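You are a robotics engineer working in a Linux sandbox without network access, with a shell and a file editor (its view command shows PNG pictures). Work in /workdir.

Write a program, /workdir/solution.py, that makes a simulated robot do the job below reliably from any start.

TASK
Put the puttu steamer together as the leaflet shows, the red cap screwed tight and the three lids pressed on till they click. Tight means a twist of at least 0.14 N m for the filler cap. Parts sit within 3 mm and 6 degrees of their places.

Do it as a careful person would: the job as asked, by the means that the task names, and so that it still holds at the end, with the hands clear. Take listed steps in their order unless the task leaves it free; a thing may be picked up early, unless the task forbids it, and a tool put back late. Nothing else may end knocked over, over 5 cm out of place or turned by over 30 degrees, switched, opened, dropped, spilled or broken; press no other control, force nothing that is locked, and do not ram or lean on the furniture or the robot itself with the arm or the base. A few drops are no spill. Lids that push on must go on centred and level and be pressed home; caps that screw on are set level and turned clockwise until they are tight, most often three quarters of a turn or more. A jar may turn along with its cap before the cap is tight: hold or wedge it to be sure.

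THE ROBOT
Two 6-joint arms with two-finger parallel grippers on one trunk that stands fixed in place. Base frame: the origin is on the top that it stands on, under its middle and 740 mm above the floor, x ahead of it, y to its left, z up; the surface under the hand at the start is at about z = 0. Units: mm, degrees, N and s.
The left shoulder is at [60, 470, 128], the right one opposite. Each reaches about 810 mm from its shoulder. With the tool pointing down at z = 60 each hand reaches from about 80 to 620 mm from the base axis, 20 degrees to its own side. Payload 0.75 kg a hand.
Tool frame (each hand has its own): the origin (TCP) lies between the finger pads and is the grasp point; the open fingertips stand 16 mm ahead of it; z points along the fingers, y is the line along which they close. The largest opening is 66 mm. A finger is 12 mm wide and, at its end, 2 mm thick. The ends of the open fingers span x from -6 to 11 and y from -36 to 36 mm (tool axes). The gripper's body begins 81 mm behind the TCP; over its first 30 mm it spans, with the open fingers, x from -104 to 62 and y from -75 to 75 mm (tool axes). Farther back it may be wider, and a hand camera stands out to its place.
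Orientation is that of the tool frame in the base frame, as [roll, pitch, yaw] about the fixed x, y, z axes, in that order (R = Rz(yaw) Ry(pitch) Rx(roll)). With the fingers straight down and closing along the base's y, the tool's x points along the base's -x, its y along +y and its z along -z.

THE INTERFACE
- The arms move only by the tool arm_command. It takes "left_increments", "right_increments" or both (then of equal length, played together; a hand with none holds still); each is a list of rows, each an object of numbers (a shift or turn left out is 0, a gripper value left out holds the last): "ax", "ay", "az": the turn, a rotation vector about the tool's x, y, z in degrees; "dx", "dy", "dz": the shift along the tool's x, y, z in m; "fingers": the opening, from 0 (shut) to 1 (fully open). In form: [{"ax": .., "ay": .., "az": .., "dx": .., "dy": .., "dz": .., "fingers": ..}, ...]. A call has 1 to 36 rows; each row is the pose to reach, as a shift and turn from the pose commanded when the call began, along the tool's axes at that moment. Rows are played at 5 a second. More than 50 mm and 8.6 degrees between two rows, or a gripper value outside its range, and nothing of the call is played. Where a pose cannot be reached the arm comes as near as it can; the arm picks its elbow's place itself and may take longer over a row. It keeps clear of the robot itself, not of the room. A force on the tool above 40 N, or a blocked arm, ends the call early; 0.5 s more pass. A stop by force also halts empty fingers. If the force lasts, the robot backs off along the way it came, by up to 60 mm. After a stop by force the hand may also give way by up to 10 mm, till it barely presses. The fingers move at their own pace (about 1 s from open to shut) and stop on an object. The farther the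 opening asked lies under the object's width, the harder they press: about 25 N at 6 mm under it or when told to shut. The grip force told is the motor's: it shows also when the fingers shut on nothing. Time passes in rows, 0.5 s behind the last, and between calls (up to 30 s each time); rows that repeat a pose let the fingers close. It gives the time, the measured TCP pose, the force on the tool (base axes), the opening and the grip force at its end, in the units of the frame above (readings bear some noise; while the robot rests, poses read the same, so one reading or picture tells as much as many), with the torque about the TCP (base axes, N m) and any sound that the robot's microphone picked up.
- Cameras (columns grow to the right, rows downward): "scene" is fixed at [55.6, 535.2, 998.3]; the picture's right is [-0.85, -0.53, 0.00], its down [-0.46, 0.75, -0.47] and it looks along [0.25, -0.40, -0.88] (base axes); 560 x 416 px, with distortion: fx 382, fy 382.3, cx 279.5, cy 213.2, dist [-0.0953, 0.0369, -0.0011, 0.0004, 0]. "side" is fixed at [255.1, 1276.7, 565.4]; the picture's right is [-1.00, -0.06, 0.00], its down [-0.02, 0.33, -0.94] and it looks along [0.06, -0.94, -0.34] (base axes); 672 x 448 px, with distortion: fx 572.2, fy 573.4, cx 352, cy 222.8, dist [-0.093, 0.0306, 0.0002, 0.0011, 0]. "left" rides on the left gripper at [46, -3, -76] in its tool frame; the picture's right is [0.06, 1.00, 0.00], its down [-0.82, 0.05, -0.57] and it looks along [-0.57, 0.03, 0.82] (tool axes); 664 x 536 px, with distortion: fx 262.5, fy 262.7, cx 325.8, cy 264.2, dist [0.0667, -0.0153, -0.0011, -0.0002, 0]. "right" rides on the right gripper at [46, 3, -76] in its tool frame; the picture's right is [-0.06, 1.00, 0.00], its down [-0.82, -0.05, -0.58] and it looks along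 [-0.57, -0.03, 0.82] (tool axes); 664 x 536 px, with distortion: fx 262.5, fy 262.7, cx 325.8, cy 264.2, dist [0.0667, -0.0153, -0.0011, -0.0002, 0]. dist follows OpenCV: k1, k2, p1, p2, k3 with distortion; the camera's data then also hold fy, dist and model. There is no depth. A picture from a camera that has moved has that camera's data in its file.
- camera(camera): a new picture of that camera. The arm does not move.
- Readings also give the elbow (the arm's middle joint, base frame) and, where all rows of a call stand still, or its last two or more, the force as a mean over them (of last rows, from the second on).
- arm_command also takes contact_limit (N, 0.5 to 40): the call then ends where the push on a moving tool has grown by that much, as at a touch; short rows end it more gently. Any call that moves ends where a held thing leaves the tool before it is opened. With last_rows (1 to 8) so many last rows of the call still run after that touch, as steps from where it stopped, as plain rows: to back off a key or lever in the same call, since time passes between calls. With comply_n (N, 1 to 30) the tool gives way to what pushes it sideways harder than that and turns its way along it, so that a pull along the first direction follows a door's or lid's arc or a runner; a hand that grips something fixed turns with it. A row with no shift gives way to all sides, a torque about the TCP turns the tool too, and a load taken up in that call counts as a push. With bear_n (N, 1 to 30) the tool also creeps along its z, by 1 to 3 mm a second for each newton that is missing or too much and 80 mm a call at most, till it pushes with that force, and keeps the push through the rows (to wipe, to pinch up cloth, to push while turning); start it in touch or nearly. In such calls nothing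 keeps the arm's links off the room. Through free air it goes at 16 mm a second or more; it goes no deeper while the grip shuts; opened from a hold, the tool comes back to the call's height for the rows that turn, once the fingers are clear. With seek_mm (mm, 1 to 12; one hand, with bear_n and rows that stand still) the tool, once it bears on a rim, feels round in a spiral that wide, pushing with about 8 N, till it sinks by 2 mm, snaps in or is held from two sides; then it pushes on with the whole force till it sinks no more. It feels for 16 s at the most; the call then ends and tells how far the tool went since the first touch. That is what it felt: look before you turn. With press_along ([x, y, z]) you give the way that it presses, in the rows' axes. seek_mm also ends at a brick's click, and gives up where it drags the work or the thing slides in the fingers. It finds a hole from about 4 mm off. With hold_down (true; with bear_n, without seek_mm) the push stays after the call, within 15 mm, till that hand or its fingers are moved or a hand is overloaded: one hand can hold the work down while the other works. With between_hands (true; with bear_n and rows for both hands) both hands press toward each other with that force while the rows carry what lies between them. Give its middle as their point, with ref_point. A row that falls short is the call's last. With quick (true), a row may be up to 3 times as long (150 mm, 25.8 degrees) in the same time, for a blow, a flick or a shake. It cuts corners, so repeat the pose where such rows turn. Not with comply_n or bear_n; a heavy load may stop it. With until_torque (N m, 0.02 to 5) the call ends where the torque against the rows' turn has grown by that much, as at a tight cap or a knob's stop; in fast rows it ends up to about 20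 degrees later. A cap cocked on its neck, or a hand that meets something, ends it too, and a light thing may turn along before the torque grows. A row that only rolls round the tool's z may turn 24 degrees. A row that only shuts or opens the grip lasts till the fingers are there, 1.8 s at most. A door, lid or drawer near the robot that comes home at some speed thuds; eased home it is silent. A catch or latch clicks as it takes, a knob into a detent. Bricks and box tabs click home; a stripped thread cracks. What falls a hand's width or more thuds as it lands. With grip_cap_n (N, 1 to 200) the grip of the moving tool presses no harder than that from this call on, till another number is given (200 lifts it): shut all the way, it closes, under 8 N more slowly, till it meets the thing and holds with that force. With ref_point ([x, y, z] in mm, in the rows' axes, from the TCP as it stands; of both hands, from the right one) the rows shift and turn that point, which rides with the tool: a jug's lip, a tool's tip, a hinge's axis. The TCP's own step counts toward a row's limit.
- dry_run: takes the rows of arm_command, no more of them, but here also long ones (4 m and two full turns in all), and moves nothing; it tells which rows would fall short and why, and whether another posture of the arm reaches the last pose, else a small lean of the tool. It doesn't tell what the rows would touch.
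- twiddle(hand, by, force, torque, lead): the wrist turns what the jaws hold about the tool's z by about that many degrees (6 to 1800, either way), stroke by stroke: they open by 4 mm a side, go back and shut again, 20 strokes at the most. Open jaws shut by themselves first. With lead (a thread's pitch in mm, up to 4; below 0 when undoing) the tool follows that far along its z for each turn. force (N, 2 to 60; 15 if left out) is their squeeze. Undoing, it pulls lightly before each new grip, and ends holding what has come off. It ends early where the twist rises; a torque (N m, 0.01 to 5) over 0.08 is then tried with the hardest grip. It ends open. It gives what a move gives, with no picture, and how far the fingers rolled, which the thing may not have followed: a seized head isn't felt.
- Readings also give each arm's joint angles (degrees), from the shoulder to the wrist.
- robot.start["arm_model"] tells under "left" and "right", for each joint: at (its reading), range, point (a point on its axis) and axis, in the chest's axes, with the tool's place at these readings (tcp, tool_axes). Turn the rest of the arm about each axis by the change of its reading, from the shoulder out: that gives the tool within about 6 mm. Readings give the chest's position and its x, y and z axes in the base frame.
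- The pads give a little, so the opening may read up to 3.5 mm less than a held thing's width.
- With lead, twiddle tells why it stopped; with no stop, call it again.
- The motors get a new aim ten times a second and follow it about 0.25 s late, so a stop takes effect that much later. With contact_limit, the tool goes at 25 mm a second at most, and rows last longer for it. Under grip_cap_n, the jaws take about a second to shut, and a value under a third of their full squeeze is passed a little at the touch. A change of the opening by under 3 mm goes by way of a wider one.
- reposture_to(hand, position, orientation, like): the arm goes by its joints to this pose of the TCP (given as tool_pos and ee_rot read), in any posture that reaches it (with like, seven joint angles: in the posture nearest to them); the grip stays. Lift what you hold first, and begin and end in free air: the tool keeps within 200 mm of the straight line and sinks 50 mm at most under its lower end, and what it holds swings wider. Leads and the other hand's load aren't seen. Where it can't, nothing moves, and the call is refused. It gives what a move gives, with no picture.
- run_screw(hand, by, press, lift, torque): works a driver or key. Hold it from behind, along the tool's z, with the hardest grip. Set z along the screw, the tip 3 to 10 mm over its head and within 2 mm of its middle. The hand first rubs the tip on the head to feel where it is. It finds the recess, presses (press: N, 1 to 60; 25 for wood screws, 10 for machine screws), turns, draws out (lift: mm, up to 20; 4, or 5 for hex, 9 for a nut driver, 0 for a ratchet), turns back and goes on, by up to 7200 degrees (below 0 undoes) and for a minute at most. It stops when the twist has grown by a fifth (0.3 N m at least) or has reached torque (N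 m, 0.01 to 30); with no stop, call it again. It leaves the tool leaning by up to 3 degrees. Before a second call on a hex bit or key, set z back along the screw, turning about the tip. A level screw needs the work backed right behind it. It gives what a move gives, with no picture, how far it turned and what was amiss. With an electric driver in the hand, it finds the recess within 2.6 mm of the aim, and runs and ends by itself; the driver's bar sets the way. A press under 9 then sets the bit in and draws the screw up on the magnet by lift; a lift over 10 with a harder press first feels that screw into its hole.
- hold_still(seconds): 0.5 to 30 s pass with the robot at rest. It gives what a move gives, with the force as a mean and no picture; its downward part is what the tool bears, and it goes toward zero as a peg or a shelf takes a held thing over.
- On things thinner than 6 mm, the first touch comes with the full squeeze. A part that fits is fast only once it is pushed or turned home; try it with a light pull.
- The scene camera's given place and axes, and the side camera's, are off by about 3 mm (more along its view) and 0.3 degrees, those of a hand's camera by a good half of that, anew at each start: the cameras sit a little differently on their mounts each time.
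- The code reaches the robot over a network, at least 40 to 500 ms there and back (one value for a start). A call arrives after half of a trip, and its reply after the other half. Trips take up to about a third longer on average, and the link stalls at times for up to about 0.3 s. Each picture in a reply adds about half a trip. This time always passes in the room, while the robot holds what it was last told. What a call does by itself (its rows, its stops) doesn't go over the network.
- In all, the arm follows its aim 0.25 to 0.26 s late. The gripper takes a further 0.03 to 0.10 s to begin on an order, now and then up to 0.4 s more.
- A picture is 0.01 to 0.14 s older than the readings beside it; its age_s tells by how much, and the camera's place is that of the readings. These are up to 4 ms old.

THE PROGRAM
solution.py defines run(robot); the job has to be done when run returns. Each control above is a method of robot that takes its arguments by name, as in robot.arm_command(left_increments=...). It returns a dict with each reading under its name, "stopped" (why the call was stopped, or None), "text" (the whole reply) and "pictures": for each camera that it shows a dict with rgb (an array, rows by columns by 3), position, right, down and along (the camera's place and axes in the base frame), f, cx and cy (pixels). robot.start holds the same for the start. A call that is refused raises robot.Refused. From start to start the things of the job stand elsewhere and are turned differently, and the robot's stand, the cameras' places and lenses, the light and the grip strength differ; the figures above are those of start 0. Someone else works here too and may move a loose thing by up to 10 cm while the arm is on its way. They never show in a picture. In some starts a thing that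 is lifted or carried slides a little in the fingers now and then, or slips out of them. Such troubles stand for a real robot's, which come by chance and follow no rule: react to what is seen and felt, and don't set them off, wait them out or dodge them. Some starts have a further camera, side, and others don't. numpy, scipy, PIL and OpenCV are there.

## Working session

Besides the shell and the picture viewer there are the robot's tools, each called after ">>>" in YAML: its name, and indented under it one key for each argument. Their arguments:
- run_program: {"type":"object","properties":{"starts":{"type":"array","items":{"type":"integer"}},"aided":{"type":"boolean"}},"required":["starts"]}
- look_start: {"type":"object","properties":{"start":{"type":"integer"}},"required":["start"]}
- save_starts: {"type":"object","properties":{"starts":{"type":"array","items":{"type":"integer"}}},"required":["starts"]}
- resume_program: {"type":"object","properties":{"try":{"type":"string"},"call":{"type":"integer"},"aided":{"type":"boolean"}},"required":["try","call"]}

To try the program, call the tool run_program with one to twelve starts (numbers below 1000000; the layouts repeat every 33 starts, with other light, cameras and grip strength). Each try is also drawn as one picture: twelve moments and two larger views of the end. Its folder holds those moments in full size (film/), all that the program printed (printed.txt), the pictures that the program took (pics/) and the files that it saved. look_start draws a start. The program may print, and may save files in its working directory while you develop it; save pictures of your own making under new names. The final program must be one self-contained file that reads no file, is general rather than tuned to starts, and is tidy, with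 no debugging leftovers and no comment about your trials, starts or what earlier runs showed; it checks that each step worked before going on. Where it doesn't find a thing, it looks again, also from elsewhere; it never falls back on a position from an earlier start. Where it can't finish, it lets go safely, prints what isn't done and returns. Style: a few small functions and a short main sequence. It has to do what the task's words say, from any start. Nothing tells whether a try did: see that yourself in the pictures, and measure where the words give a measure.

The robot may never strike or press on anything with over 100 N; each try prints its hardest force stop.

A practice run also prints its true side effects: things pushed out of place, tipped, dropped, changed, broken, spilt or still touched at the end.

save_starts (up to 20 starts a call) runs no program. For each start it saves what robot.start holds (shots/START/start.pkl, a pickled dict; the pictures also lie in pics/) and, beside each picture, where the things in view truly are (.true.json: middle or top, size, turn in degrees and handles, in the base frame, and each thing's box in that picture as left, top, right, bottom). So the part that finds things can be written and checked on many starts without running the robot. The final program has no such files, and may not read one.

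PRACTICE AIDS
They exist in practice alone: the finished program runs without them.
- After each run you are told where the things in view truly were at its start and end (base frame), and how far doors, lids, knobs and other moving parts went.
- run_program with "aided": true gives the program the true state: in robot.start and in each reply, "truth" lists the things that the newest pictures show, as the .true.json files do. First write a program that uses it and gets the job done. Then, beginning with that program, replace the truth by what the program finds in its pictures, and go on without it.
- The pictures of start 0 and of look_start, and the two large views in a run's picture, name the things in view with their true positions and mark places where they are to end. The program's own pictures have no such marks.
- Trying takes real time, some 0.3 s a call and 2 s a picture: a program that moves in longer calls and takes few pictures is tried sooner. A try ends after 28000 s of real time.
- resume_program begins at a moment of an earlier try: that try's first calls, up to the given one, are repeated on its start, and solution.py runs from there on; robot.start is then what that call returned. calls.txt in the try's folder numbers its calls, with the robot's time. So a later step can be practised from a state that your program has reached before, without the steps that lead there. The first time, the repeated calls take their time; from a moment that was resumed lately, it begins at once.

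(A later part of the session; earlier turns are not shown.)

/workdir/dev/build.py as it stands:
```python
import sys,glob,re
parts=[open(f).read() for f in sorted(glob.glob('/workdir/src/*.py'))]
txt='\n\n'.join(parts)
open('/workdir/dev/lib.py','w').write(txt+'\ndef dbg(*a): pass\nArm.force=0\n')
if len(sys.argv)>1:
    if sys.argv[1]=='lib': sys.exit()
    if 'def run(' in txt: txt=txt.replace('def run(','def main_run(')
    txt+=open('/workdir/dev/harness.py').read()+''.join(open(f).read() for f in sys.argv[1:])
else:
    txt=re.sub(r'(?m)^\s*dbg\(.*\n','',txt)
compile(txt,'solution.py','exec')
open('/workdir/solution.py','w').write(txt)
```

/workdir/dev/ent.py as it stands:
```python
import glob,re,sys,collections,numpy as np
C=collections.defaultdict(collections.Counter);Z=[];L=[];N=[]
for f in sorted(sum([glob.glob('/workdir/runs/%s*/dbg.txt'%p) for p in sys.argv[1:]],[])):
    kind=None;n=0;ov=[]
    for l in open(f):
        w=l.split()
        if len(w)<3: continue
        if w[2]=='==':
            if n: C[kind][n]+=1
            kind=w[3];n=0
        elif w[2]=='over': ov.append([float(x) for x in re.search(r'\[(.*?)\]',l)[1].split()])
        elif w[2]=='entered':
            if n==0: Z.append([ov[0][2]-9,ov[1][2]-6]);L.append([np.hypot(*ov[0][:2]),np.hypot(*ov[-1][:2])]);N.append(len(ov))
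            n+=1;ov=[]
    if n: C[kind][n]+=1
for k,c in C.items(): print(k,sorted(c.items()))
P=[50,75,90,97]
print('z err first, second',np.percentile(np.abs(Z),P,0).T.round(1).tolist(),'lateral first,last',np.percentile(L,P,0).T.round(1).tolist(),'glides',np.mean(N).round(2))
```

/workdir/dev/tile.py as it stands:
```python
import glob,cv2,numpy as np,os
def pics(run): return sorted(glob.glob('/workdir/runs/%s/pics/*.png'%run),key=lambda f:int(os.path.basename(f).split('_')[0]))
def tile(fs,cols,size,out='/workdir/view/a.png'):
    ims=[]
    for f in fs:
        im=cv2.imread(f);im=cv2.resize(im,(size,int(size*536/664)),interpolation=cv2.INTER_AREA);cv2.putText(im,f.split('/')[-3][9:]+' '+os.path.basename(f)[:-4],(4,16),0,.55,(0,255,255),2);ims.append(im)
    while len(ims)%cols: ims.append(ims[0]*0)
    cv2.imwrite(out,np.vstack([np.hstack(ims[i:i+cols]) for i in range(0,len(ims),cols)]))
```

View /workdir/view/a.png

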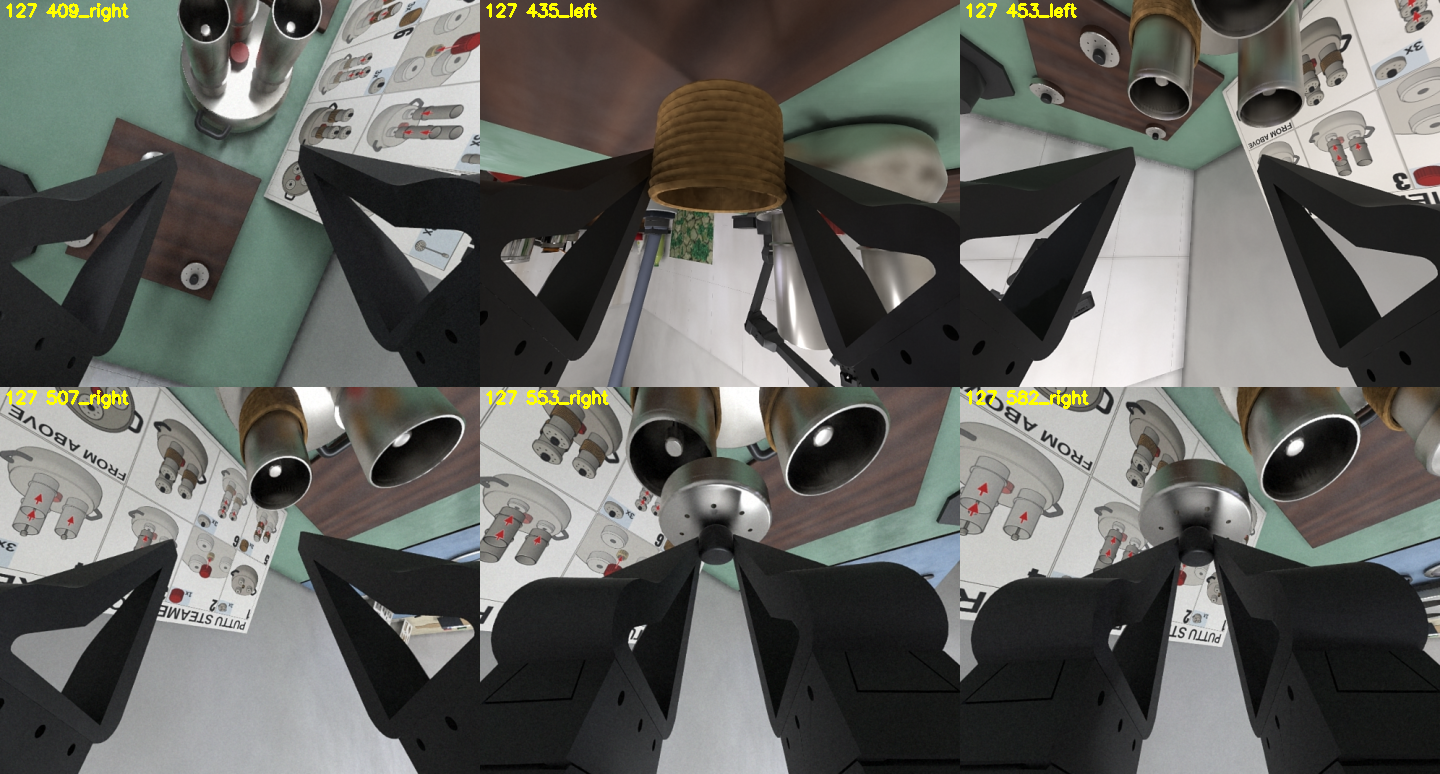

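```bash
cd /workdir/dev && cat > surv.py <<'EOF'
from tile import *
def surveys(run):
    p=pics(run);n=[int(os.path.basename(f).split('_')[0]) for f in p];out=[];i=0
    while i<len(p):
        j=i
        while j+1<len(p) and n[j+1]-n[j]<=5: j+=1
        if j-i>=14: out.append((i,j))
        i=j+1
    return p,out
if __name__=='__main__':
    import sys
    for r in sys.argv[1:]:
        p,o=surveys(r);print(r,[(i,j,os.path.basename(p[i])[:-4]) for i,j in o],len(p))
EOF
python3 surv.py 023_start123 023_start130 023_start132 023_start124
```

```text
023_start123 [(4, 24, '006_left'), (25, 44, '066_left'), (152, 171, '630_left'), (172, 192, '682_left')] 212
023_start130 [(4, 25, '008_left'), (60, 79, '266_left'), (80, 101, '314_left'), (168, 189, '657_left')] 209
023_start132 [(4, 25, '008_left'), (53, 74, '235_left'), (108, 129, '442_left'), (181, 202, '711_left'), (232, 253, '879_left')] 259
023_start124 [(4, 23, '008_left'), (26, 45, '083_left'), (133, 154, '546_left')] 202
```

```bash
cd /workdir/dev && python3 - <<'EOF'
from tile import *
p=pics('023_start123');tile(p[146:152]+[p[k] for k in (164,165,169,170,171,172)]+p[192:198],6,280)
p=pics('023_start132');q=pics('023_start130');tile(p[175:181]+p[226:232]+q[162:168],6,280,'/workdir/view/b.png')
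EOF
```

```text
(no output)
```

View /workdir/view/a.png

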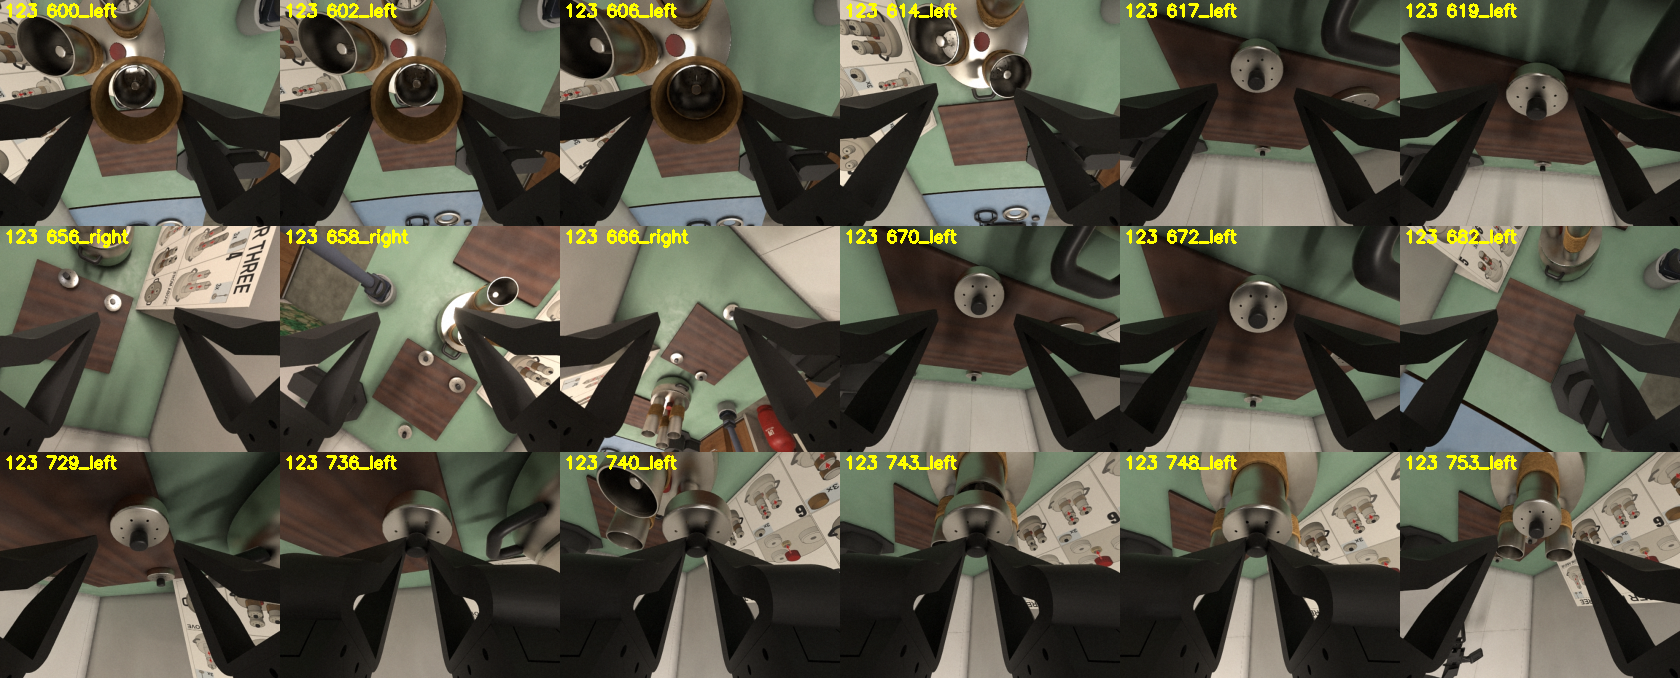

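View /workdir/view/b.png

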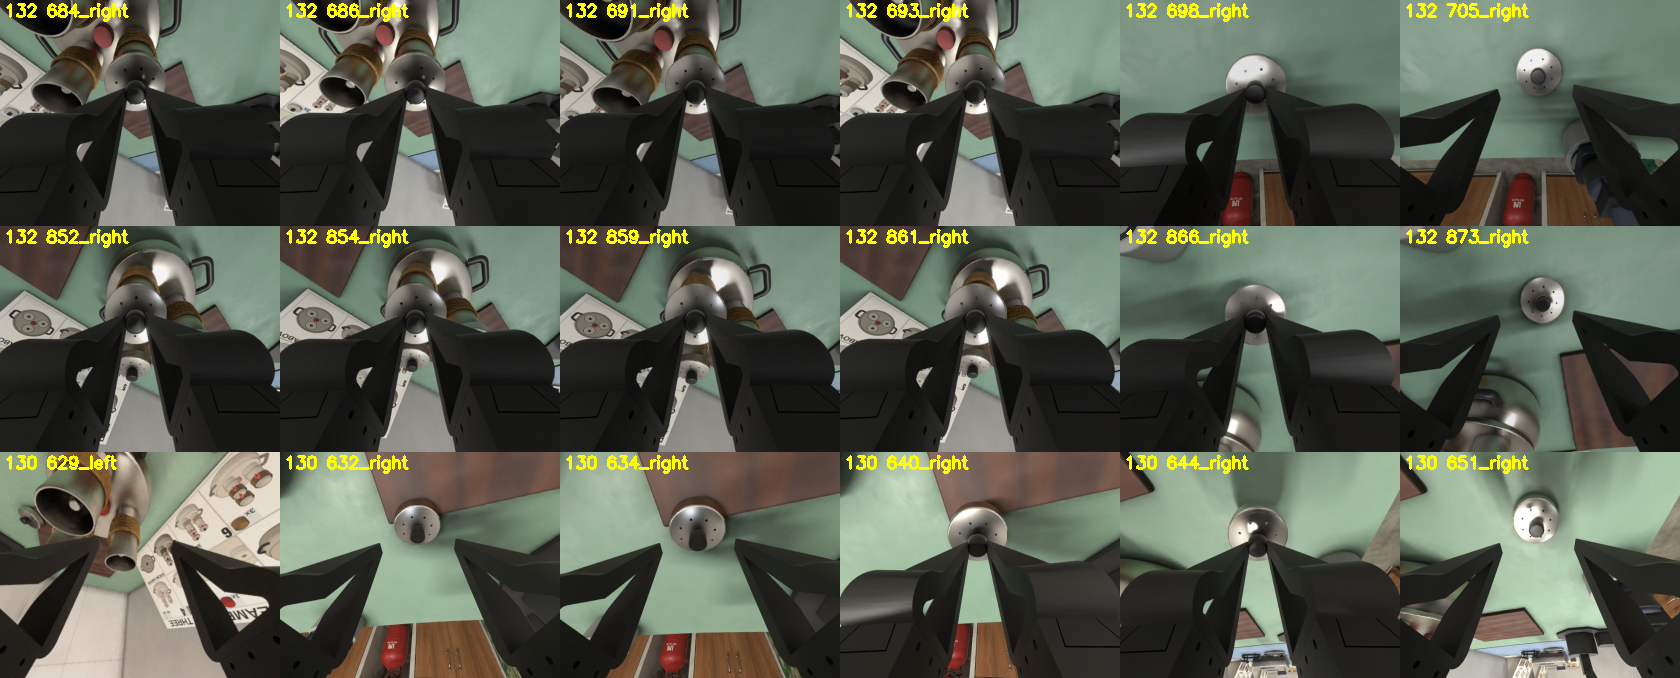

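```bash
cd /workdir && python3 dev/build.py dev/none.py
```

```text
(no output)
```

>>> run_program:
  starts: [123,130,132,134,135,136,137,138,139,140,141,142]
  aided: true

```text
start 123: the program ran to its end; ended at 1436 s after 712 calls; force stops 0; side effects: none; picture: runs/024_start123/film.png
truly, at the start (base frame, mm): puttu steamer middle [322.0, 55.0, 50.0], turned -90.0 degrees; puttu tube middle [624.0, 364.0, 28.0], turned -100.0 degrees; stemmed sieve middle [83.0, -254.0, 13.0], turned 84.0 degrees; coir grip middle [222.0, 456.0, 32.0], turned -29.0 degrees; puttu tube middle [412.0, 253.0, 75.0], turned 104.0 degrees; stemmed sieve middle [236.0, -461.0, 13.0], turned -45.0 degrees; coir grip middle [281.0, 302.0, 32.0], turned -144.0 degrees; puttu tube middle [314.0, 417.0, 75.0], turned 59.0 degrees; stemmed sieve middle [376.0, -235.0, 56.0], turned 156.0 degrees; coir grip middle [419.0, 533.0, 20.0], turned 82.0 degrees; filler cap middle [117.0, -181.0, 10.0], turned 165.0 degrees; vented lid middle [269.0, -122.0, 28.0], turned -95.0 degrees; vented lid middle [415.0, -147.0, 28.0], turned -3.0 degrees; vented lid middle [357.0, -432.0, 16.0], turned -104.0 degrees; tube board middle [322.0, 355.0, 6.0], turned -90.0 degrees; sieve board middle [322.0, -245.0, 6.0], turned -90.0 degrees
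truly, at the end (base frame, mm): puttu steamer middle [321.0, 57.0, 50.0], turned -91.0 degrees; puttu tube middle [295.0, 102.0, 145.0], turned -54.0 degrees; stemmed sieve middle [294.0, 13.0, 144.0], turned 53.0 degrees; coir grip middle [295.0, 102.0, 138.0], turned 68.0 degrees; puttu tube middle [294.0, 12.0, 145.0], turned 74.0 degrees; stemmed sieve middle [372.0, 56.0, 144.0], turned 62.0 degrees; coir grip middle [372.0, 57.0, 138.0], turned -165.0 degrees; puttu tube middle [373.0, 56.0, 145.0], turned 19.0 degrees; stemmed sieve middle [295.0, 103.0, 144.0], turned -142.0 degrees; coir grip middle [294.0, 12.0, 138.0], turned -28.0 degrees; filler cap middle [321.0, 57.0, 92.0], turned -126.0 degrees; vented lid middle [295.0, 102.0, 211.0], turned -86.0 degrees; vented lid middle [373.0, 56.0, 211.0], turned -89.0 degrees; vented lid middle [294.0, 12.0, 211.0], turned -84.0 degrees; tube board middle [322.0, 355.0, 6.0], turned -90.0 degrees; sieve board middle [322.0, -245.0, 6.0], turned -90.0 degrees
Looking again: the sieve is not where it was
Looking again: there is no free way
The steamer is put together.

start 130: the program ran to its end; ended at 1172 s after 587 calls; force stops 0; side effects: none; picture: runs/024_start130/film.png
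truly, at the start (base frame, mm): puttu steamer middle [370.0, -45.0, 50.0], turned -93.0 degrees; puttu tube middle [340.0, 361.0, 75.0], turned 67.0 degrees; stemmed sieve middle [556.0, -325.0, 44.0], turned 10.0 degrees; coir grip middle [431.0, 168.0, 32.0], turned -179.0 degrees; puttu tube middle [81.0, 180.0, 27.0], turned 87.0 degrees; stemmed sieve middle [515.0, -561.0, 13.0], turned 0.0 degrees; coir grip middle [537.0, 372.0, 29.0], turned -52.0 degrees; puttu tube middle [519.0, 217.0, 75.0], turned 3.0 degrees; stemmed sieve middle [415.0, -267.0, 56.0], turned 98.0 degrees; coir grip middle [326.0, 194.0, 32.0], turned 178.0 degrees; filler cap middle [227.0, -97.0, 10.0], turned 96.0 degrees; vented lid middle [330.0, -471.0, 28.0], turned 117.0 degrees; vented lid middle [298.0, -362.0, 28.0], turned -123.0 degrees; vented lid middle [208.0, -238.0, 25.0], turned -83.0 degrees; tube board middle [372.0, 255.0, 6.0], turned -90.0 degrees; steamer leaflet middle [645.0, -44.0, 133.0], turned -89.0 degrees
truly, at the end (base frame, mm): puttu steamer middle [370.0, -49.0, 50.0], turned -92.0 degrees; puttu tube middle [421.0, -51.0, 145.0], turned -5.0 degrees; stemmed sieve middle [345.0, -3.0, 144.0], turned 47.0 degrees; coir grip middle [422.0, -51.0, 138.0], turned -93.0 degrees; puttu tube middle [345.0, -2.0, 145.0], turned -157.0 degrees; stemmed sieve middle [341.0, -93.0, 144.0], turned -151.0 degrees; coir grip middle [341.0, -92.0, 138.0], turned -98.0 degrees; puttu tube middle [342.0, -92.0, 145.0], turned -29.0 degrees; stemmed sieve middle [421.0, -51.0, 144.0], turned 111.0 degrees; coir grip middle [346.0, -3.0, 138.0], turned 163.0 degrees; filler cap middle [370.0, -49.0, 92.0], turned 130.0 degrees; vented lid middle [342.0, -92.0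, 211.0], turned 160.0 degrees; vented lid middle [421.0, -51.0, 211.0], turned -177.0 degrees; vented lid middle [345.0, -2.0, 211.0], turned 169.0 degrees; sieve board middle [372.0, -345.0, 6.0], turned -90.0 degrees; tube board middle [372.0, 255.0, 6.0], turned -90.0 degrees
The steamer is put together.

start 132: the program ran to its end; ended at 1242 s after 540 calls; force stops 0; side effects: none; picture: runs/024_start132/film.png
truly, at the start (base frame, mm): puttu steamer middle [324.0, -46.0, 50.0], turned 162.0 degrees; puttu tube middle [377.0, 431.0, 63.0], turned 50.0 degrees; stemmed sieve middle [294.0, -336.0, 56.0], turned -153.0 degrees; coir grip middle [232.0, 405.0, 28.0], turned -43.0 degrees; puttu tube middle [438.0, 142.0, 75.0], turned -165.0 degrees; stemmed sieve middle [303.0, -527.0, 44.0], turned -105.0 degrees; coir grip middle [365.0, 255.0, 32.0], turned -70.0 degrees; puttu tube middle [675.0, 263.0, 28.0], turned -92.0 degrees; stemmed sieve middle [406.0, -262.0, 56.0], turned 156.0 degrees; coir grip middle [196.0, 164.0, 27.0], turned 34.0 degrees; filler cap middle [220.0, -373.0, 22.0], turned 179.0 degrees; vented lid middle [307.0, -453.0, 28.0], turned -95.0 degrees; vented lid middle [552.0, -344.0, 16.0], turned -149.0 degrees; vented lid middle [408.0, -527.0, 22.0], turned 39.0 degrees; tube board middle [372.0, 255.0, 6.0], turned -90.0 degrees; sieve board middle [367.0, -354.0, 6.0], turned -89.0 degrees
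truly, at the end (base frame, mm): puttu steamer middle [323.0, -47.0, 50.0], turned 162.0 degrees; puttu tube middle [288.0, -8.0, 145.0], turned -9.0 degrees; stemmed sieve middle [374.0, -37.0, 144.0], turned -65.0 degrees; coir grip middle [288.0, -8.0, 138.0], turned 122.0 degrees; puttu tube middle [306.0, -96.0, 145.0], turned 165.0 degrees; stemmed sieve middle [307.0, -96.0, 144.0], turned -34.0 degrees; coir grip middle [373.0, -36.0, 138.0], turned -119.0 degrees; puttu tube middle [374.0, -37.0, 145.0], turned 16.0 degrees; stemmed sieve middle [288.0, -9.0, 144.0], turned -162.0 degrees; coir grip middle [307.0, -95.0, 138.0], turned -16.0 degrees; filler cap middle [323.0, -47.0, 92.0], turned -167.0 degrees; vented lid middle [306.0, -96.0, 211.0], turned -44.0 degrees; vented lid middle [374.0, -37.0, 211.0], turned -132.0 degrees; vented lid middle [288.0, -8.0, 211.0], turned 148.0 degrees; sieve board middle [367.0, -354.0, 6.0], turned -89.0 degrees; tube board middle [372.0, 255.0, 6.0], turned -90.0 degrees
The steamer is put together.

start 134: the program ran to its end; ended at 1088 s after 577 calls; force stops 0; side effects: none; picture: runs/024_start134/film.png
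truly, at the start (base frame, mm): puttu steamer middle [397.0, 52.0, 50.0], turned -90.0 degrees; puttu tube middle [434.0, 253.0, 75.0], turned -45.0 degrees; stemmed sieve middle [469.0, -119.0, 56.0], turned -84.0 degrees; coir grip middle [319.0, 334.0, 32.0], turned 162.0 degrees; puttu tube middle [141.0, 69.0, 28.0], turned -33.0 degrees; stemmed sieve middle [610.0, -264.0, 13.0], turned 97.0 degrees; coir grip middle [472.0, 430.0, 32.0], turned -11.0 degrees; puttu tube middle [213.0, 281.0, 75.0], turned 35.0 degrees; stemmed sieve middle [396.0, -218.0, 56.0], turned 47.0 degrees; coir grip middle [314.0, 532.0, 20.0], turned -147.0 degrees; filler cap middle [229.0, -77.0, 10.0], turned -81.0 degrees; vented lid middle [322.0, -405.0, 23.0], turned -16.0 degrees; vented lid middle [275.0, -160.0, 28.0], turned 8.0 degrees; vented lid middle [170.0, -162.0, 16.0], turned -168.0 degrees; tube board middle [357.0, 349.0, 6.0], turned -90.0 degrees; sieve board middle [372.0, -245.0, 6.0], turned -90.0 degrees
truly, at the end (base frame, mm): puttu steamer middle [394.0, 55.0, 50.0], turned -92.0 degrees; puttu tube middle [445.0, 53.0, 145.0], turned -67.0 degrees; stemmed sieve middle [366.0, 10.0, 144.0], turned -84.0 degrees; coir grip middle [445.0, 53.0, 138.0], turned 61.0 degrees; puttu tube middle [369.0, 101.0, 145.0], turned -8.0 degrees; stemmed sieve middle [445.0, 54.0, 144.0], turned -94.0 degrees; coir grip middle [366.0, 11.0, 138.0], turned -67.0 degrees; puttu tube middle [366.0, 11.0, 145.0], turned 25.0 degrees; stemmed sieve middle [369.0, 100.0, 144.0], turned 117.0 degrees; coir grip middle [369.0, 101.0, 138.0], turned 92.0 degrees; filler cap middle [394.0, 55.0, 92.0], turned -41.0 degrees; vented lid middle [366.0, 11.0, 211.0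], turned 124.0 degrees; vented lid middle [445.0, 53.0, 211.0], turned 26.0 degrees; vented lid middle [369.0, 101.0, 211.0], turned -139.0 degrees; tube board middle [357.0, 349.0, 6.0], turned -90.0 degrees; sieve board middle [372.0, -245.0, 6.0], turned -90.0 degrees
The steamer is put together.

start 135: the program ran to its end; ended at 945 s after 500 calls; force stops 0; side effects: none; picture: runs/024_start135/film.png
truly, at the start (base frame, mm): puttu steamer middle [322.0, -45.0, 50.0], turned -90.0 degrees; puttu tube middle [438.0, 543.0, 28.0], turned -58.0 degrees; stemmed sieve middle [390.0, -238.0, 56.0], turned 89.0 degrees; coir grip middle [204.0, 412.0, 29.0], turned 52.0 degrees; puttu tube middle [37.0, 249.0, 28.0], turned 84.0 degrees; stemmed sieve middle [220.0, -238.0, 56.0], turned -149.0 degrees; coir grip middle [157.0, 127.0, 28.0], turned 33.0 degrees; puttu tube middle [402.0, 273.0, 75.0], turned 149.0 degrees; stemmed sieve middle [207.0, -435.0, 56.0], turned -14.0 degrees; coir grip middle [154.0, -41.0, 20.0], turned -176.0 degrees; filler cap middle [171.0, -329.0, 22.0], turned 10.0 degrees; vented lid middle [440.0, -357.0, 28.0], turned -159.0 degrees; vented lid middle [438.0, -466.0, 28.0], turned 96.0 degrees; vented lid middle [305.0, -500.0, 25.0], turned 105.0 degrees; tube board middle [322.0, 255.0, 6.0], turned -90.0 degrees; sieve board middle [322.0, -345.0, 6.0], turned -90.0 degrees
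truly, at the end (base frame, mm): puttu steamer middle [322.0, -47.0, 50.0], turned -90.0 degrees; puttu tube middle [296.0, -2.0, 145.0], turned -81.0 degrees; stemmed sieve middle [297.0, -2.0, 144.0], turned 120.0 degrees; coir grip middle [296.0, -2.0, 138.0], turned -145.0 degrees; puttu tube middle [374.0, -47.0, 145.0], turned -75.0 degrees; stemmed sieve middle [373.0, -49.0, 144.0], turned -88.0 degrees; coir grip middle [296.0, -92.0, 138.0], turned -42.0 degrees; puttu tube middle [296.0, -92.0, 145.0], turned 100.0 degrees; stemmed sieve middle [297.0, -92.0, 144.0], turned 141.0 degrees; coir grip middle [373.0, -47.0, 138.0], turned 151.0 degrees; filler cap middle [322.0, -47.0, 92.0], turned 2.0 degrees; vented lid middle [296.0, -92.0, 211.0], turned -122.0 degrees; vented lid middle [296.0, -2.0, 211.0], turned 147.0 degrees; vented lid middle [374.0, -47.0, 211.0], turned -100.0 degrees; sieve board middle [322.0, -345.0, 6.0], turned -90.0 degrees; tube board middle [322.0, 255.0, 6.0], turned -90.0 degrees
The steamer is put together.

start 136: the program ran to its end; ended at 1009 s after 528 calls; force stops 0; side effects: none; picture: runs/024_start136/film.png
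truly, at the start (base frame, mm): puttu steamer middle [355.0, -28.0, 50.0], turned -95.0 degrees; puttu tube middle [472.0, 367.0, 75.0], turned -85.0 degrees; stemmed sieve middle [451.0, -334.0, 56.0], turned -55.0 degrees; coir grip middle [219.0, 387.0, 32.0], turned 164.0 degrees; puttu tube middle [488.0, 271.0, 75.0], turned 92.0 degrees; stemmed sieve middle [256.0, -454.0, 56.0], turned 27.0 degrees; coir grip middle [163.0, 183.0, 20.0], turned 145.0 degrees; puttu tube middle [285.0, 273.0, 75.0], turned 44.0 degrees; stemmed sieve middle [593.0, -361.0, 13.0], turned 99.0 degrees; coir grip middle [420.0, 459.0, 20.0], turned 21.0 degrees; filler cap middle [227.0, -396.0, 22.0], turned 98.0 degrees; vented lid middle [215.0, -284.0, 28.0], turned -178.0 degrees; vented lid middle [541.0, -442.0, 23.0], turned -100.0 degrees; vented lid middle [417.0, -460.0, 28.0], turned 83.0 degrees; tube board middle [363.0, 281.0, 6.0], turned -91.0 degrees; sieve board middle [362.0, -339.0, 6.0], turned -87.0 degrees
truly, at the end (base frame, mm): puttu steamer middle [355.0, -29.0, 50.0], turned -95.0 degrees; puttu tube middle [325.0, -72.0, 145.0], turned -140.0 degrees; stemmed sieve middle [334.0, 18.0, 144.0], turned -21.0 degrees; coir grip middle [333.0, 18.0, 138.0], turned 9.0 degrees; puttu tube middle [407.0, -34.0, 145.0], turned 66.0 degrees; stemmed sieve middle [407.0, -33.0, 144.0], turned -26.0 degrees; coir grip middle [325.0, -72.0, 138.0], turned 130.0 degrees; puttu tube middle [334.0, 18.0, 145.0], turned 30.0 degrees; stemmed sieve middle [325.0, -73.0, 144.0], turned -154.0 degrees; coir grip middle [407.0, -34.0, 138.0], turned 63.0 degrees; filler cap middle [355.0, -29.0, 92.0], turned -72.0 degrees; vented lid middle [325.0, -72.0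, 211.0], turned -88.0 degrees; vented lid middle [334.0, 18.0, 211.0], turned -41.0 degrees; vented lid middle [407.0, -34.0, 211.0], turned 134.0 degrees; sieve board middle [362.0, -339.0, 6.0], turned -87.0 degrees; tube board middle [363.0, 281.0, 6.0], turned -91.0 degrees
The steamer is put together.

start 137: the program ran to its end; ended at 1191 s after 583 calls; force stops 0; side effects: none; picture: runs/024_start137/film.png
truly, at the start (base frame, mm): puttu steamer middle [375.0, -41.0, 50.0], turned -93.0 degrees; puttu tube middle [449.0, 313.0, 75.0], turned -142.0 degrees; stemmed sieve middle [473.0, -535.0, 44.0], turned 177.0 degrees; coir grip middle [357.0, 355.0, 32.0], turned 170.0 degrees; puttu tube middle [73.0, 275.0, 28.0], turned 89.0 degrees; stemmed sieve middle [335.0, -348.0, 56.0], turned 52.0 degrees; coir grip middle [320.0, 177.0, 32.0], turned -9.0 degrees; puttu tube middle [479.0, 211.0, 75.0], turned -133.0 degrees; stemmed sieve middle [420.0, -268.0, 56.0], turned -35.0 degrees; coir grip middle [219.0, 328.0, 32.0], turned 162.0 degrees; filler cap middle [217.0, -30.0, 10.0], turned -61.0 degrees; vented lid middle [514.0, -324.0, 28.0], turned 94.0 degrees; vented lid middle [192.0, -372.0, 22.0], turned 97.0 degrees; vented lid middle [388.0, -528.0, 16.0], turned -49.0 degrees; tube board middle [367.0, 269.0, 6.0], turned -91.0 degrees; steamer leaflet middle [644.0, -67.0, 133.0], turned -91.0 degrees
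truly, at the end (base frame, mm): puttu steamer middle [425.0, -72.0, 50.0], turned -97.0 degrees; puttu tube middle [405.0, -24.0, 145.0], turned -178.0 degrees; stemmed sieve middle [477.0, -79.0, 144.0], turned -161.0 degrees; coir grip middle [477.0, -78.0, 138.0], turned 115.0 degrees; puttu tube middle [477.0, -78.0, 145.0], turned 154.0 degrees; stemmed sieve middle [394.0, -113.0, 144.0], turned 73.0 degrees; coir grip middle [394.0, -113.0, 138.0], turned -35.0 degrees; puttu tube middle [394.0, -114.0, 145.0], turned 122.0 degrees; stemmed sieve middle [404.0, -24.0, 144.0], turned -9.0 degrees; coir grip middle [406.0, -24.0, 138.0], turned 46.0 degrees; filler cap middle [425.0, -72.0, 92.0], turned -61.0 degrees; vented lid middle [405.0, -24.0, 211.0], turned 113.0 degrees; vented lid middle [394.0, -114.0, 211.0], turned 0.0 degrees; vented lid middle [477.0, -78.0, 211.0], turned 65.0 degrees; sieve board middle [372.0, -345.0, 6.0], turned -90.0 degrees; tube board middle [367.0, 269.0, 6.0], turned -91.0 degrees
Looking again: the pot is not where it was
The steamer is put together.

start 138: the program ran to its end; ended at 1001 s after 509 calls; force stops 0; side effects: none; picture: runs/024_start138/film.png
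truly, at the start (base frame, mm): puttu steamer middle [321.0, -30.0, 50.0], turned -89.0 degrees; puttu tube middle [18.0, 277.0, 28.0], turned -170.0 degrees; stemmed sieve middle [441.0, -432.0, 56.0], turned -93.0 degrees; coir grip middle [271.0, 401.0, 32.0], turned -109.0 degrees; puttu tube middle [193.0, 171.0, 75.0], turned -55.0 degrees; stemmed sieve middle [458.0, -325.0, 56.0], turned -52.0 degrees; coir grip middle [438.0, 364.0, 32.0], turned -103.0 degrees; puttu tube middle [184.0, 385.0, 75.0], turned 163.0 degrees; stemmed sieve middle [429.0, -532.0, 44.0], turned 100.0 degrees; coir grip middle [145.0, 49.0, 20.0], turned 101.0 degrees; filler cap middle [216.0, -380.0, 22.0], turned 136.0 degrees; vented lid middle [145.0, -44.0, 16.0], turned -81.0 degrees; vented lid middle [275.0, -516.0, 22.0], turned -128.0 degrees; vented lid middle [150.0, -201.0, 22.0], turned -118.0 degrees; tube board middle [306.0, 274.0, 6.0], turned -94.0 degrees; steamer leaflet middle [592.0, -45.0, 133.0], turned -90.0 degrees
truly, at the end (base frame, mm): puttu steamer middle [317.0, -38.0, 50.0], turned -91.0 degrees; puttu tube middle [292.0, 7.0, 145.0], turned 119.0 degrees; stemmed sieve middle [292.0, 7.0, 144.0], turned -35.0 degrees; coir grip middle [292.0, 7.0, 138.0], turned -46.0 degrees; puttu tube middle [369.0, -39.0, 145.0], turned -56.0 degrees; stemmed sieve middle [369.0, -39.0, 144.0], turned -24.0 degrees; coir grip middle [369.0, -39.0, 138.0], turned -118.0 degrees; puttu tube middle [290.0, -83.0, 145.0], turned -108.0 degrees; stemmed sieve middle [290.0, -83.0, 144.0], turned 171.0 degrees; coir grip middle [290.0, -83.0, 138.0], turned 79.0 degrees; filler cap middle [317.0, -38.0, 92.0], turned -148.0 degrees; vented lid middle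 [292.0, 7.0, 211.0], turned -106.0 degrees; vented lid middle [290.0, -83.0, 211.0], turned -38.0 degrees; vented lid middle [369.0, -39.0, 211.0], turned 153.0 degrees; sieve board middle [322.0, -345.0, 6.0], turned -90.0 degrees; tube board middle [306.0, 274.0, 6.0], turned -94.0 degrees
The steamer is put together.

start 139: the program ran to its end; ended at 1049 s after 560 calls; force stops 0; side effects: none; picture: runs/024_start139/film.png
truly, at the start (base frame, mm): puttu steamer middle [383.0, -45.0, 50.0], turned -95.0 degrees; puttu tube middle [440.0, 156.0, 75.0], turned -61.0 degrees; stemmed sieve middle [352.0, -243.0, 56.0], turned -13.0 degrees; coir grip middle [546.0, 369.0, 27.0], turned 180.0 degrees; puttu tube middle [518.0, 290.0, 75.0], turned -167.0 degrees; stemmed sieve middle [274.0, -384.0, 56.0], turned -153.0 degrees; coir grip middle [361.0, 326.0, 32.0], turned -143.0 degrees; puttu tube middle [230.0, 52.0, 63.0], turned 87.0 degrees; stemmed sieve middle [347.0, -520.0, 44.0], turned 27.0 degrees; coir grip middle [231.0, 186.0, 32.0], turned 175.0 degrees; filler cap middle [224.0, -118.0, 10.0], turned 69.0 degrees; vented lid middle [370.0, -379.0, 28.0], turned 58.0 degrees; vented lid middle [543.0, -361.0, 22.0], turned 16.0 degrees; vented lid middle [238.0, -257.0, 28.0], turned 153.0 degrees; tube board middle [372.0, 255.0, 6.0], turned -90.0 degrees; steamer leaflet middle [640.0, -66.0, 133.0], turned -90.0 degrees
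truly, at the end (base frame, mm): puttu steamer middle [377.0, -53.0, 50.0], turned -98.0 degrees; puttu tube middle [358.0, -4.0, 145.0], turned -77.0 degrees; stemmed sieve middle [358.0, -4.0, 144.0], turned 26.0 degrees; coir grip middle [429.0, -61.0, 138.0], turned 137.0 degrees; puttu tube middle [428.0, -61.0, 145.0], turned 135.0 degrees; stemmed sieve middle [345.0, -94.0, 144.0], turned 170.0 degrees; coir grip middle [357.0, -5.0, 138.0], turned 160.0 degrees; puttu tube middle [345.0, -94.0, 145.0], turned 70.0 degrees; stemmed sieve middle [428.0, -61.0, 144.0], turned -168.0 degrees; coir grip middle [345.0, -94.0, 138.0], turned 159.0 degrees; filler cap middle [377.0, -53.0, 92.0], turned 65.0 degrees; vented lid middle [345.0, -94.0, 211.0], turned -25.0 degrees; vented lid middle [358.0, -4.0, 211.0], turned 59.0 degrees; vented lid middle [428.0, -61.0, 211.0], turned 70.0 degrees; sieve board middle [365.0, -353.0, 6.0], turned -92.0 degrees; tube board middle [372.0, 255.0, 6.0], turned -90.0 degrees
Looking again: the lid is not where it was
The steamer is put together.

start 140: the program ran to its end; ended at 902 s after 480 calls; force stops 0; side effects: none; picture: runs/024_start140/film.png
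truly, at the start (base frame, mm): puttu steamer middle [372.0, 5.0, 50.0], turned -90.0 degrees; puttu tube middle [363.0, 375.0, 75.0], turned 117.0 degrees; stemmed sieve middle [512.0, -281.0, 56.0], turned -170.0 degrees; coir grip middle [310.0, 486.0, 20.0], turned 88.0 degrees; puttu tube middle [387.0, 201.0, 75.0], turned -99.0 degrees; stemmed sieve middle [415.0, -246.0, 56.0], turned 14.0 degrees; coir grip middle [207.0, 382.0, 32.0], turned 55.0 degrees; puttu tube middle [221.0, 91.0, 63.0], turned -16.0 degrees; stemmed sieve middle [500.0, -455.0, 44.0], turned 28.0 degrees; coir grip middle [466.0, 222.0, 32.0], turned -1.0 degrees; filler cap middle [501.0, -358.0, 22.0], turned -24.0 degrees; vented lid middle [349.0, -440.0, 25.0], turned 90.0 degrees; vented lid middle [172.0, -312.0, 16.0], turned -166.0 degrees; vented lid middle [266.0, -350.0, 28.0], turned -154.0 degrees; tube board middle [358.0, 302.0, 6.0], turned -89.0 degrees; sieve board middle [361.0, -287.0, 6.0], turned -90.0 degrees
truly, at the end (base frame, mm): puttu steamer middle [362.0, 13.0, 50.0], turned -96.0 degrees; puttu tube middle [341.0, 61.0, 145.0], turned 81.0 degrees; stemmed sieve middle [341.0, 61.0, 144.0], turned -156.0 degrees; coir grip middle [414.0, 7.0, 138.0], turned -78.0 degrees; puttu tube middle [332.0, -29.0, 145.0], turned -115.0 degrees; stemmed sieve middle [414.0, 7.0, 144.0], turned 8.0 degrees; coir grip middle [341.0, 62.0, 138.0], turned 159.0 degrees; puttu tube middle [414.0, 8.0, 145.0], turned -10.0 degrees; stemmed sieve middle [332.0, -30.0, 144.0], turned 71.0 degrees; coir grip middle [332.0, -28.0, 138.0], turned 34.0 degrees; filler cap middle [362.0, 13.0, 92.0], turned -2.0 degrees; vented lid middle [341.0, 61.0, 211.0], turned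 -120.0 degrees; vented lid middle [332.0, -29.0, 211.0], turned 68.0 degrees; vented lid middle [414.0, 8.0, 211.0], turned -26.0 degrees; tube board middle [358.0, 302.0, 6.0], turned -89.0 degrees; sieve board middle [361.0, -287.0, 6.0], turned -90.0 degrees
The steamer is put together.

start 141: the program ran to its end; ended at 1023 s after 507 calls; force stops 0; side effects: none; picture: runs/024_start141/film.png
truly, at the start (base frame, mm): puttu steamer middle [315.0, -88.0, 50.0], turned -91.0 degrees; puttu tube middle [357.0, 395.0, 63.0], turned -1.0 degrees; stemmed sieve middle [301.0, -307.0, 56.0], turned 7.0 degrees; coir grip middle [236.0, 389.0, 20.0], turned 38.0 degrees; puttu tube middle [380.0, 286.0, 75.0], turned -41.0 degrees; stemmed sieve middle [391.0, -578.0, 44.0], turned -131.0 degrees; coir grip middle [318.0, 179.0, 32.0], turned -95.0 degrees; puttu tube middle [139.0, 81.0, 63.0], turned -135.0 degrees; stemmed sieve middle [399.0, -347.0, 56.0], turned 112.0 degrees; coir grip middle [487.0, 199.0, 29.0], turned -17.0 degrees; filler cap middle [176.0, -327.0, 22.0], turned -4.0 degrees; vented lid middle [116.0, -133.0, 16.0], turned -143.0 degrees; vented lid middle [204.0, -430.0, 28.0], turned 81.0 degrees; vented lid middle [490.0, -496.0, 24.0], turned 4.0 degrees; tube board middle [322.0, 205.0, 6.0], turned -90.0 degrees; steamer leaflet middle [592.0, -95.0, 133.0], turned -90.0 degrees
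truly, at the end (base frame, mm): puttu steamer middle [315.0, -89.0, 50.0], turned -91.0 degrees; puttu tube middle [290.0, -43.0, 145.0], turned -52.0 degrees; stemmed sieve middle [287.0, -133.0, 144.0], turned 35.0 degrees; coir grip middle [290.0, -43.0, 138.0], turned -132.0 degrees; puttu tube middle [367.0, -90.0, 145.0], turned -61.0 degrees; stemmed sieve middle [290.0, -43.0, 144.0], turned -55.0 degrees; coir grip middle [288.0, -133.0, 138.0], turned -86.0 degrees; puttu tube middle [288.0, -134.0, 145.0], turned -155.0 degrees; stemmed sieve middle [366.0, -90.0, 144.0], turned 143.0 degrees; coir grip middle [367.0, -90.0, 138.0], turned -62.0 degrees; filler cap middle [315.0, -89.0, 92.0], turned -37.0 degrees; vented lid middle [367.0, -90.0, 211.0], turned -175.0 degrees; vented lid middle [288.0, -134.0, 211.0], turned 10.0 degrees; vented lid middle [290.0, -43.0, 211.0], turned 66.0 degrees; sieve board middle [322.0, -395.0, 6.0], turned -90.0 degrees; tube board middle [322.0, 205.0, 6.0], turned -90.0 degrees
The steamer is put together.

start 142: the program ran to its end; ended at 925 s after 498 calls; force stops 0; side effects: none; picture: runs/024_start142/film.png
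truly, at the start (base frame, mm): puttu steamer middle [312.0, 7.0, 50.0], turned -89.0 degrees; puttu tube middle [395.0, 490.0, 63.0], turned 29.0 degrees; stemmed sieve middle [142.0, -197.0, 44.0], turned 91.0 degrees; coir grip middle [497.0, 420.0, 27.0], turned -130.0 degrees; puttu tube middle [303.0, 432.0, 75.0], turned -117.0 degrees; stemmed sieve middle [137.0, -354.0, 44.0], turned 59.0 degrees; coir grip middle [454.0, 308.0, 32.0], turned -166.0 degrees; puttu tube middle [255.0, 316.0, 75.0], turned -162.0 degrees; stemmed sieve middle [128.0, -265.0, 44.0], turned 102.0 degrees; coir grip middle [295.0, 217.0, 32.0], turned 134.0 degrees; filler cap middle [346.0, -196.0, 22.0], turned 112.0 degrees; vented lid middle [457.0, -399.0, 28.0], turned 10.0 degrees; vented lid middle [438.0, -287.0, 28.0], turned -33.0 degrees; vented lid middle [260.0, -395.0, 28.0], turned -76.0 degrees; tube board middle [322.0, 305.0, 6.0], turned -90.0 degrees; steamer leaflet middle [598.0, 22.0, 133.0], turned -91.0 degrees
truly, at the end (base frame, mm): puttu steamer middle [309.0, 6.0, 50.0], turned -90.0 degrees; puttu tube middle [284.0, -39.0, 145.0], turned -40.0 degrees; stemmed sieve middle [362.0, 7.0, 144.0], turned 112.0 degrees; coir grip middle [284.0, -39.0, 138.0], turned 161.0 degrees; puttu tube middle [283.0, 51.0, 145.0], turned -145.0 degrees; stemmed sieve middle [285.0, -38.0, 144.0], turned -60.0 degrees; coir grip middle [361.0, 7.0, 138.0], turned 154.0 degrees; puttu tube middle [362.0, 6.0, 145.0], turned -169.0 degrees; stemmed sieve middle [283.0, 51.0, 144.0], turned -156.0 degrees; coir grip middle [282.0, 52.0, 138.0], turned 126.0 degrees; filler cap middle [309.0, 6.0, 92.0], turned 150.0 degrees; vented lid middle [362.0, 6.0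, 211.0], turned 22.0 degrees; vented lid middle [283.0, 51.0, 211.0], turned -27.0 degrees; vented lid middle [284.0, -39.0, 211.0], turned 75.0 degrees; tube board middle [322.0, 305.0, 6.0], turned -90.0 degrees; sieve board middle [322.0, -295.0, 6.0], turned -90.0 degrees
The steamer is put together.
```

```bash
cd /workdir && cp bak/solution_run023.py solution.py; grep -H -E 'TROUBLE|EVENT' runs/024_*/dbg.txt | grep -v 'heard: snap' | sed 's/runs.024_//; s/.dbg.txt//' | cut -c1-210; python3 dev/ent.py 024 2>&1 | tail -12 | cut -c1-220; grep -B8 -A1 'no free way' runs/024_start123/dbg.txt | cut -c1-170
```

```text
start123:135 328s EVENT stopped in row 26 (left hand): the torque grew by the amount asked; the commanded pose is now the measured one
start123:310 643s == TROUBLE the sieve is not where it was 
start123:351 734s == TROUBLE there is no free way 
start130:134 346s EVENT stopped in row 26 (right hand): the torque grew by the amount asked; the commanded pose is now the measured one
start132:135 385s EVENT stopped in row 26 (right hand): the torque grew by the amount asked; the commanded pose is now the measured one
start134:130 319s EVENT stopped in row 27 (left hand): the torque grew by the amount asked; the commanded pose is now the measured one
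start135:132 324s EVENT stopped in row 27 (right hand): the torque grew by the amount asked; the commanded pose is now the measured one
start136:131 328s EVENT stopped in row 27 (right hand): the torque grew by the amount asked; the commanded pose is now the measured one
start137:61 156s == TROUBLE the pot is not where it was 
start137:204 508s EVENT stopped in row 32 (right hand): the torque grew by the amount asked; the commanded pose is now the measured one
start138:134 343s EVENT stopped in row 25 (right hand): the torque grew by the amount asked; the commanded pose is now the measured one
start139:131 322s EVENT stopped in row 29 (right hand): the torque grew by the amount asked; the commanded pose is now the measured one
start139:163 365s EVENT stopped in row 3 (right hand): the torque grew by the amount asked; the commanded pose is now the measured one
start139:486 903s == TROUBLE the lid is not where it was 
start140:130 319s EVENT stopped in row 31 (left hand): the torque grew by the amount asked; the commanded pose is now the measured one
start141:132 358s EVENT stopped in row 26 (right hand): the torque grew by the amount asked; the commanded pose is now the measured one
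start142:134 328s EVENT stopped in row 27 (left hand): the torque grew by the amount asked; the commanded pose is now the measured one
cap [(1, 12)]
tube [(1, 35), (4, 1)]
sieve [(1, 33), (3, 2), (4, 1)]
coir [(1, 33), (2, 3)]
lid [(1, 36)]
z err first, second [[1.1, 2.3, 3.6, 5.8], [0.7, 1.7, 2.8, 4.9]] lateral first,last [[1.3, 2.0, 2.8, 3.3], [0.7, 1.1, 1.6, 2.1]] glides 2.73
351 734s guess [ 231. -422.    0.] sieve@[ 235.  -434.6   45.1] t3 0.47 1.80
351 734s locate v321 sieve@[ 235.9 -460.4    9.9] t102 0.82 [ 0.2 -0.8 -3.1  1.6  0.   0.2]
351 734s guess [ 231. -422.    0.] sieve@[ 235.9 -460.4    9.9] t102 0.82 8.83
351 734s locate v321 sieve@[ 236.1 -461.2   10.8] t100 0.75 [  3.9  -0.3  -2.2  -0.7   4.3 -10.7]
351 734s guess [ 231. -422.    0.] sieve@[ 236.1 -461.2   10.8] t100 0.75 7.34
351 734s spot [ 231. -422.    0.] 0.42 0.00 0.00 sieve@[ 235.9 -460.4    9.9] t102 0.82
351 734s == stock [] [('cap', np.True_), ('tube', np.True_), ('tube', np.True_), ('tube', np.True_), ('sieve', True)]
351 734s == sieve [  -0.4 -290.7   13.4] 101.27 right -110.00 36.23 11.58 sieve@[ 204. -227.   25.] t100
351 734s == TROUBLE there is no free way 
391 836s locate v388 pot@[318.7  57.9  50.6] t0 0.89 [-0.5 -0.1  2.1  0.2  0.1 -0.4]
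```

```bash
cd /workdir && python3 dev/build.py && cmp solution.py bak/solution_run023.py && python3 dev/lint.py && grep -n -E '#|print\(|open\(|truth|pickle|sleep' solution.py | cut -c1-150 && tail -62 solution.py
```

```text
139 functions; longest [(23, 'enter'), (23, 'find_pot'), (23, 'resting_places'), (24, 'shove'), (25, 'follow'), (26, 'search_table'), (36, 'fit'), (37, 'travel')]
False 120
30:# ---------------------------------------------------------------- geometry
89:# ---------------------------------------------------------------- the arms
147:        self.errors = np.zeros(15)      # joint offsets, the camera on its mount, the arm's base
148:        self.play = np.zeros(6)         # how far each joint trails its command through friction
262:# ---------------------------------------------------------------- pictures
266:USUAL_TINT = (-.17, -.16)       # the table's redness and blueness in neutral light
367:# ---------------------------------------------------------------- calibration on the two boards
450:# ---------------------------------------------------------------- the parts
456:    solids: list        # inner and outer radius, foot, top, x, y
457:    rings: list = ()    # radius, height, x, y
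458:    sides: list = ()    # radius, foot and top of the stretches whose silhouettes show
459:    rests: list = ()    # the ways in which it can rest: tilt in degrees, height of its middle
507:    fast: bool = False      # the part has clicked on or is screwed tight
559:WANTED = {CAP: 1, TUBE: 3, SIEVE: 3, COIR: 3, LID: 3}       # in the leaflet's order
667:# ---------------------------------------------------------------- the bench and the ways across it
683:CHANCE, LIKELY, SURE = .4, .56, .65     # shares of an outline that meet edges
727:    origin: np.ndarray      # where the tool was when it gripped
742:        self.tries = Counter()      # grips that were begun and did not work out
914:# ---------------------------------------------------------------- finding the parts
1074:# ---------------------------------------------------------------- choosing grips
1079:    holds: tuple        # height, distance from its axis, width there, how far ahead of the TCP, least and greatest lean
1080:    entry: float        # where it first touches
1081:    seat: float         # where it belongs
1082:    drops: tuple        # heights above its seat from which it may be let go
1083:    room: float         # how far the fingers open to let it go there
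1084:    stages: tuple = ()  # ways to put it down on the way to standing it up: tilt in degrees, height of its middle
1104:STRETCHED = 44 * DEG     # an elbow straighter than this leaves little reach in hand
1105:TIGHT, FIRM = .28, .34      # N m at the wrist, of which its own friction takes up to 0.1
1232:# ---------------------------------------------------------------- taking and setting down
1378:# ---------------------------------------------------------------- fitting
1553:# ---------------------------------------------------------------- the job
1618:            print('While finishing:', trouble)
1621:    print('Not done: ' + ', '.join(left) if left else 'The steamer is put together.')
1633:            print('Looking again:', trouble)
    """Empties both hands and takes them up and away from wherever a step has left them."""
    for arm in sorted(bench.arms, key=lambda arm: arm.tool[2, 3]):
        if arm.load and arm.load.part in bench.pot.riders:
            let_go(bench, arm, HANDLING[arm.load.part.shape].room)
        elif arm.load:
            put_aside(bench, arm)
        elif bench.pot and (arm.opening < FULL_OPENING - 4 or bench.clearance(arm, arm.joints) < 8):
            back_off(bench, arm)
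        arm.fingers(FULL_OPENING)
        bench.park(arm)


def take_stock(bench):
    """Looks over the whole table and finds the parts; looks again from elsewhere if some are missing."""
    for _ in range(2):
        views = [view for arm in bench.arms for view in bench.survey(arm)]
        if not bench.pot:
            bench.boards = calibrate(bench.arms, views)
            bench.measure_room(views)
        find_parts(bench, views)
        if not bench.missing:
            break


def assemble(bench):
    """Works through the seats in the leaflet's order, the one farthest from the loose parts first."""
    for _ in range(60):
        seats = [seat for seat in bench.seats if not seat.home]
        if not seats:
            return
        supply = np.mean([part.middle for part in bench.loose(seats[0].shape) or [bench.pot]], 0)
        seat = max((seat for seat in seats if seat.shape is seats[0].shape),
                   key=lambda seat: (seat.part is not None, norm(seat.pose(0)[:3, 3] - supply)))
        step = fill if not seat.part else tighten if seat.shape is CAP else settle
        step(bench, seat)
    raise Trouble('there is no headway')


def finish(bench):
    """Leaves the hands empty and clear, and tells what is not done."""
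    for _ in range(3):
        try:
            clear_hands(bench)
            break
        except Exception as trouble:
            print('While finishing:', trouble)
    done = Counter(seat.shape for seat in bench.seats if seat.home) if bench.pot else Counter()
    left = [f'{count - done[shape]} x {shape.name}' for shape, count in WANTED.items() if done[shape] < count]
    print('Not done: ' + ', '.join(left) if left else 'The steamer is put together.')


def run(robot):
    bench = Bench(robot)
    for _ in range(20):
        try:
            clear_hands(bench)
            take_stock(bench)
            assemble(bench)
            break
        except Exception as trouble:
            print('Looking again:', trouble)
    finish(bench)
```

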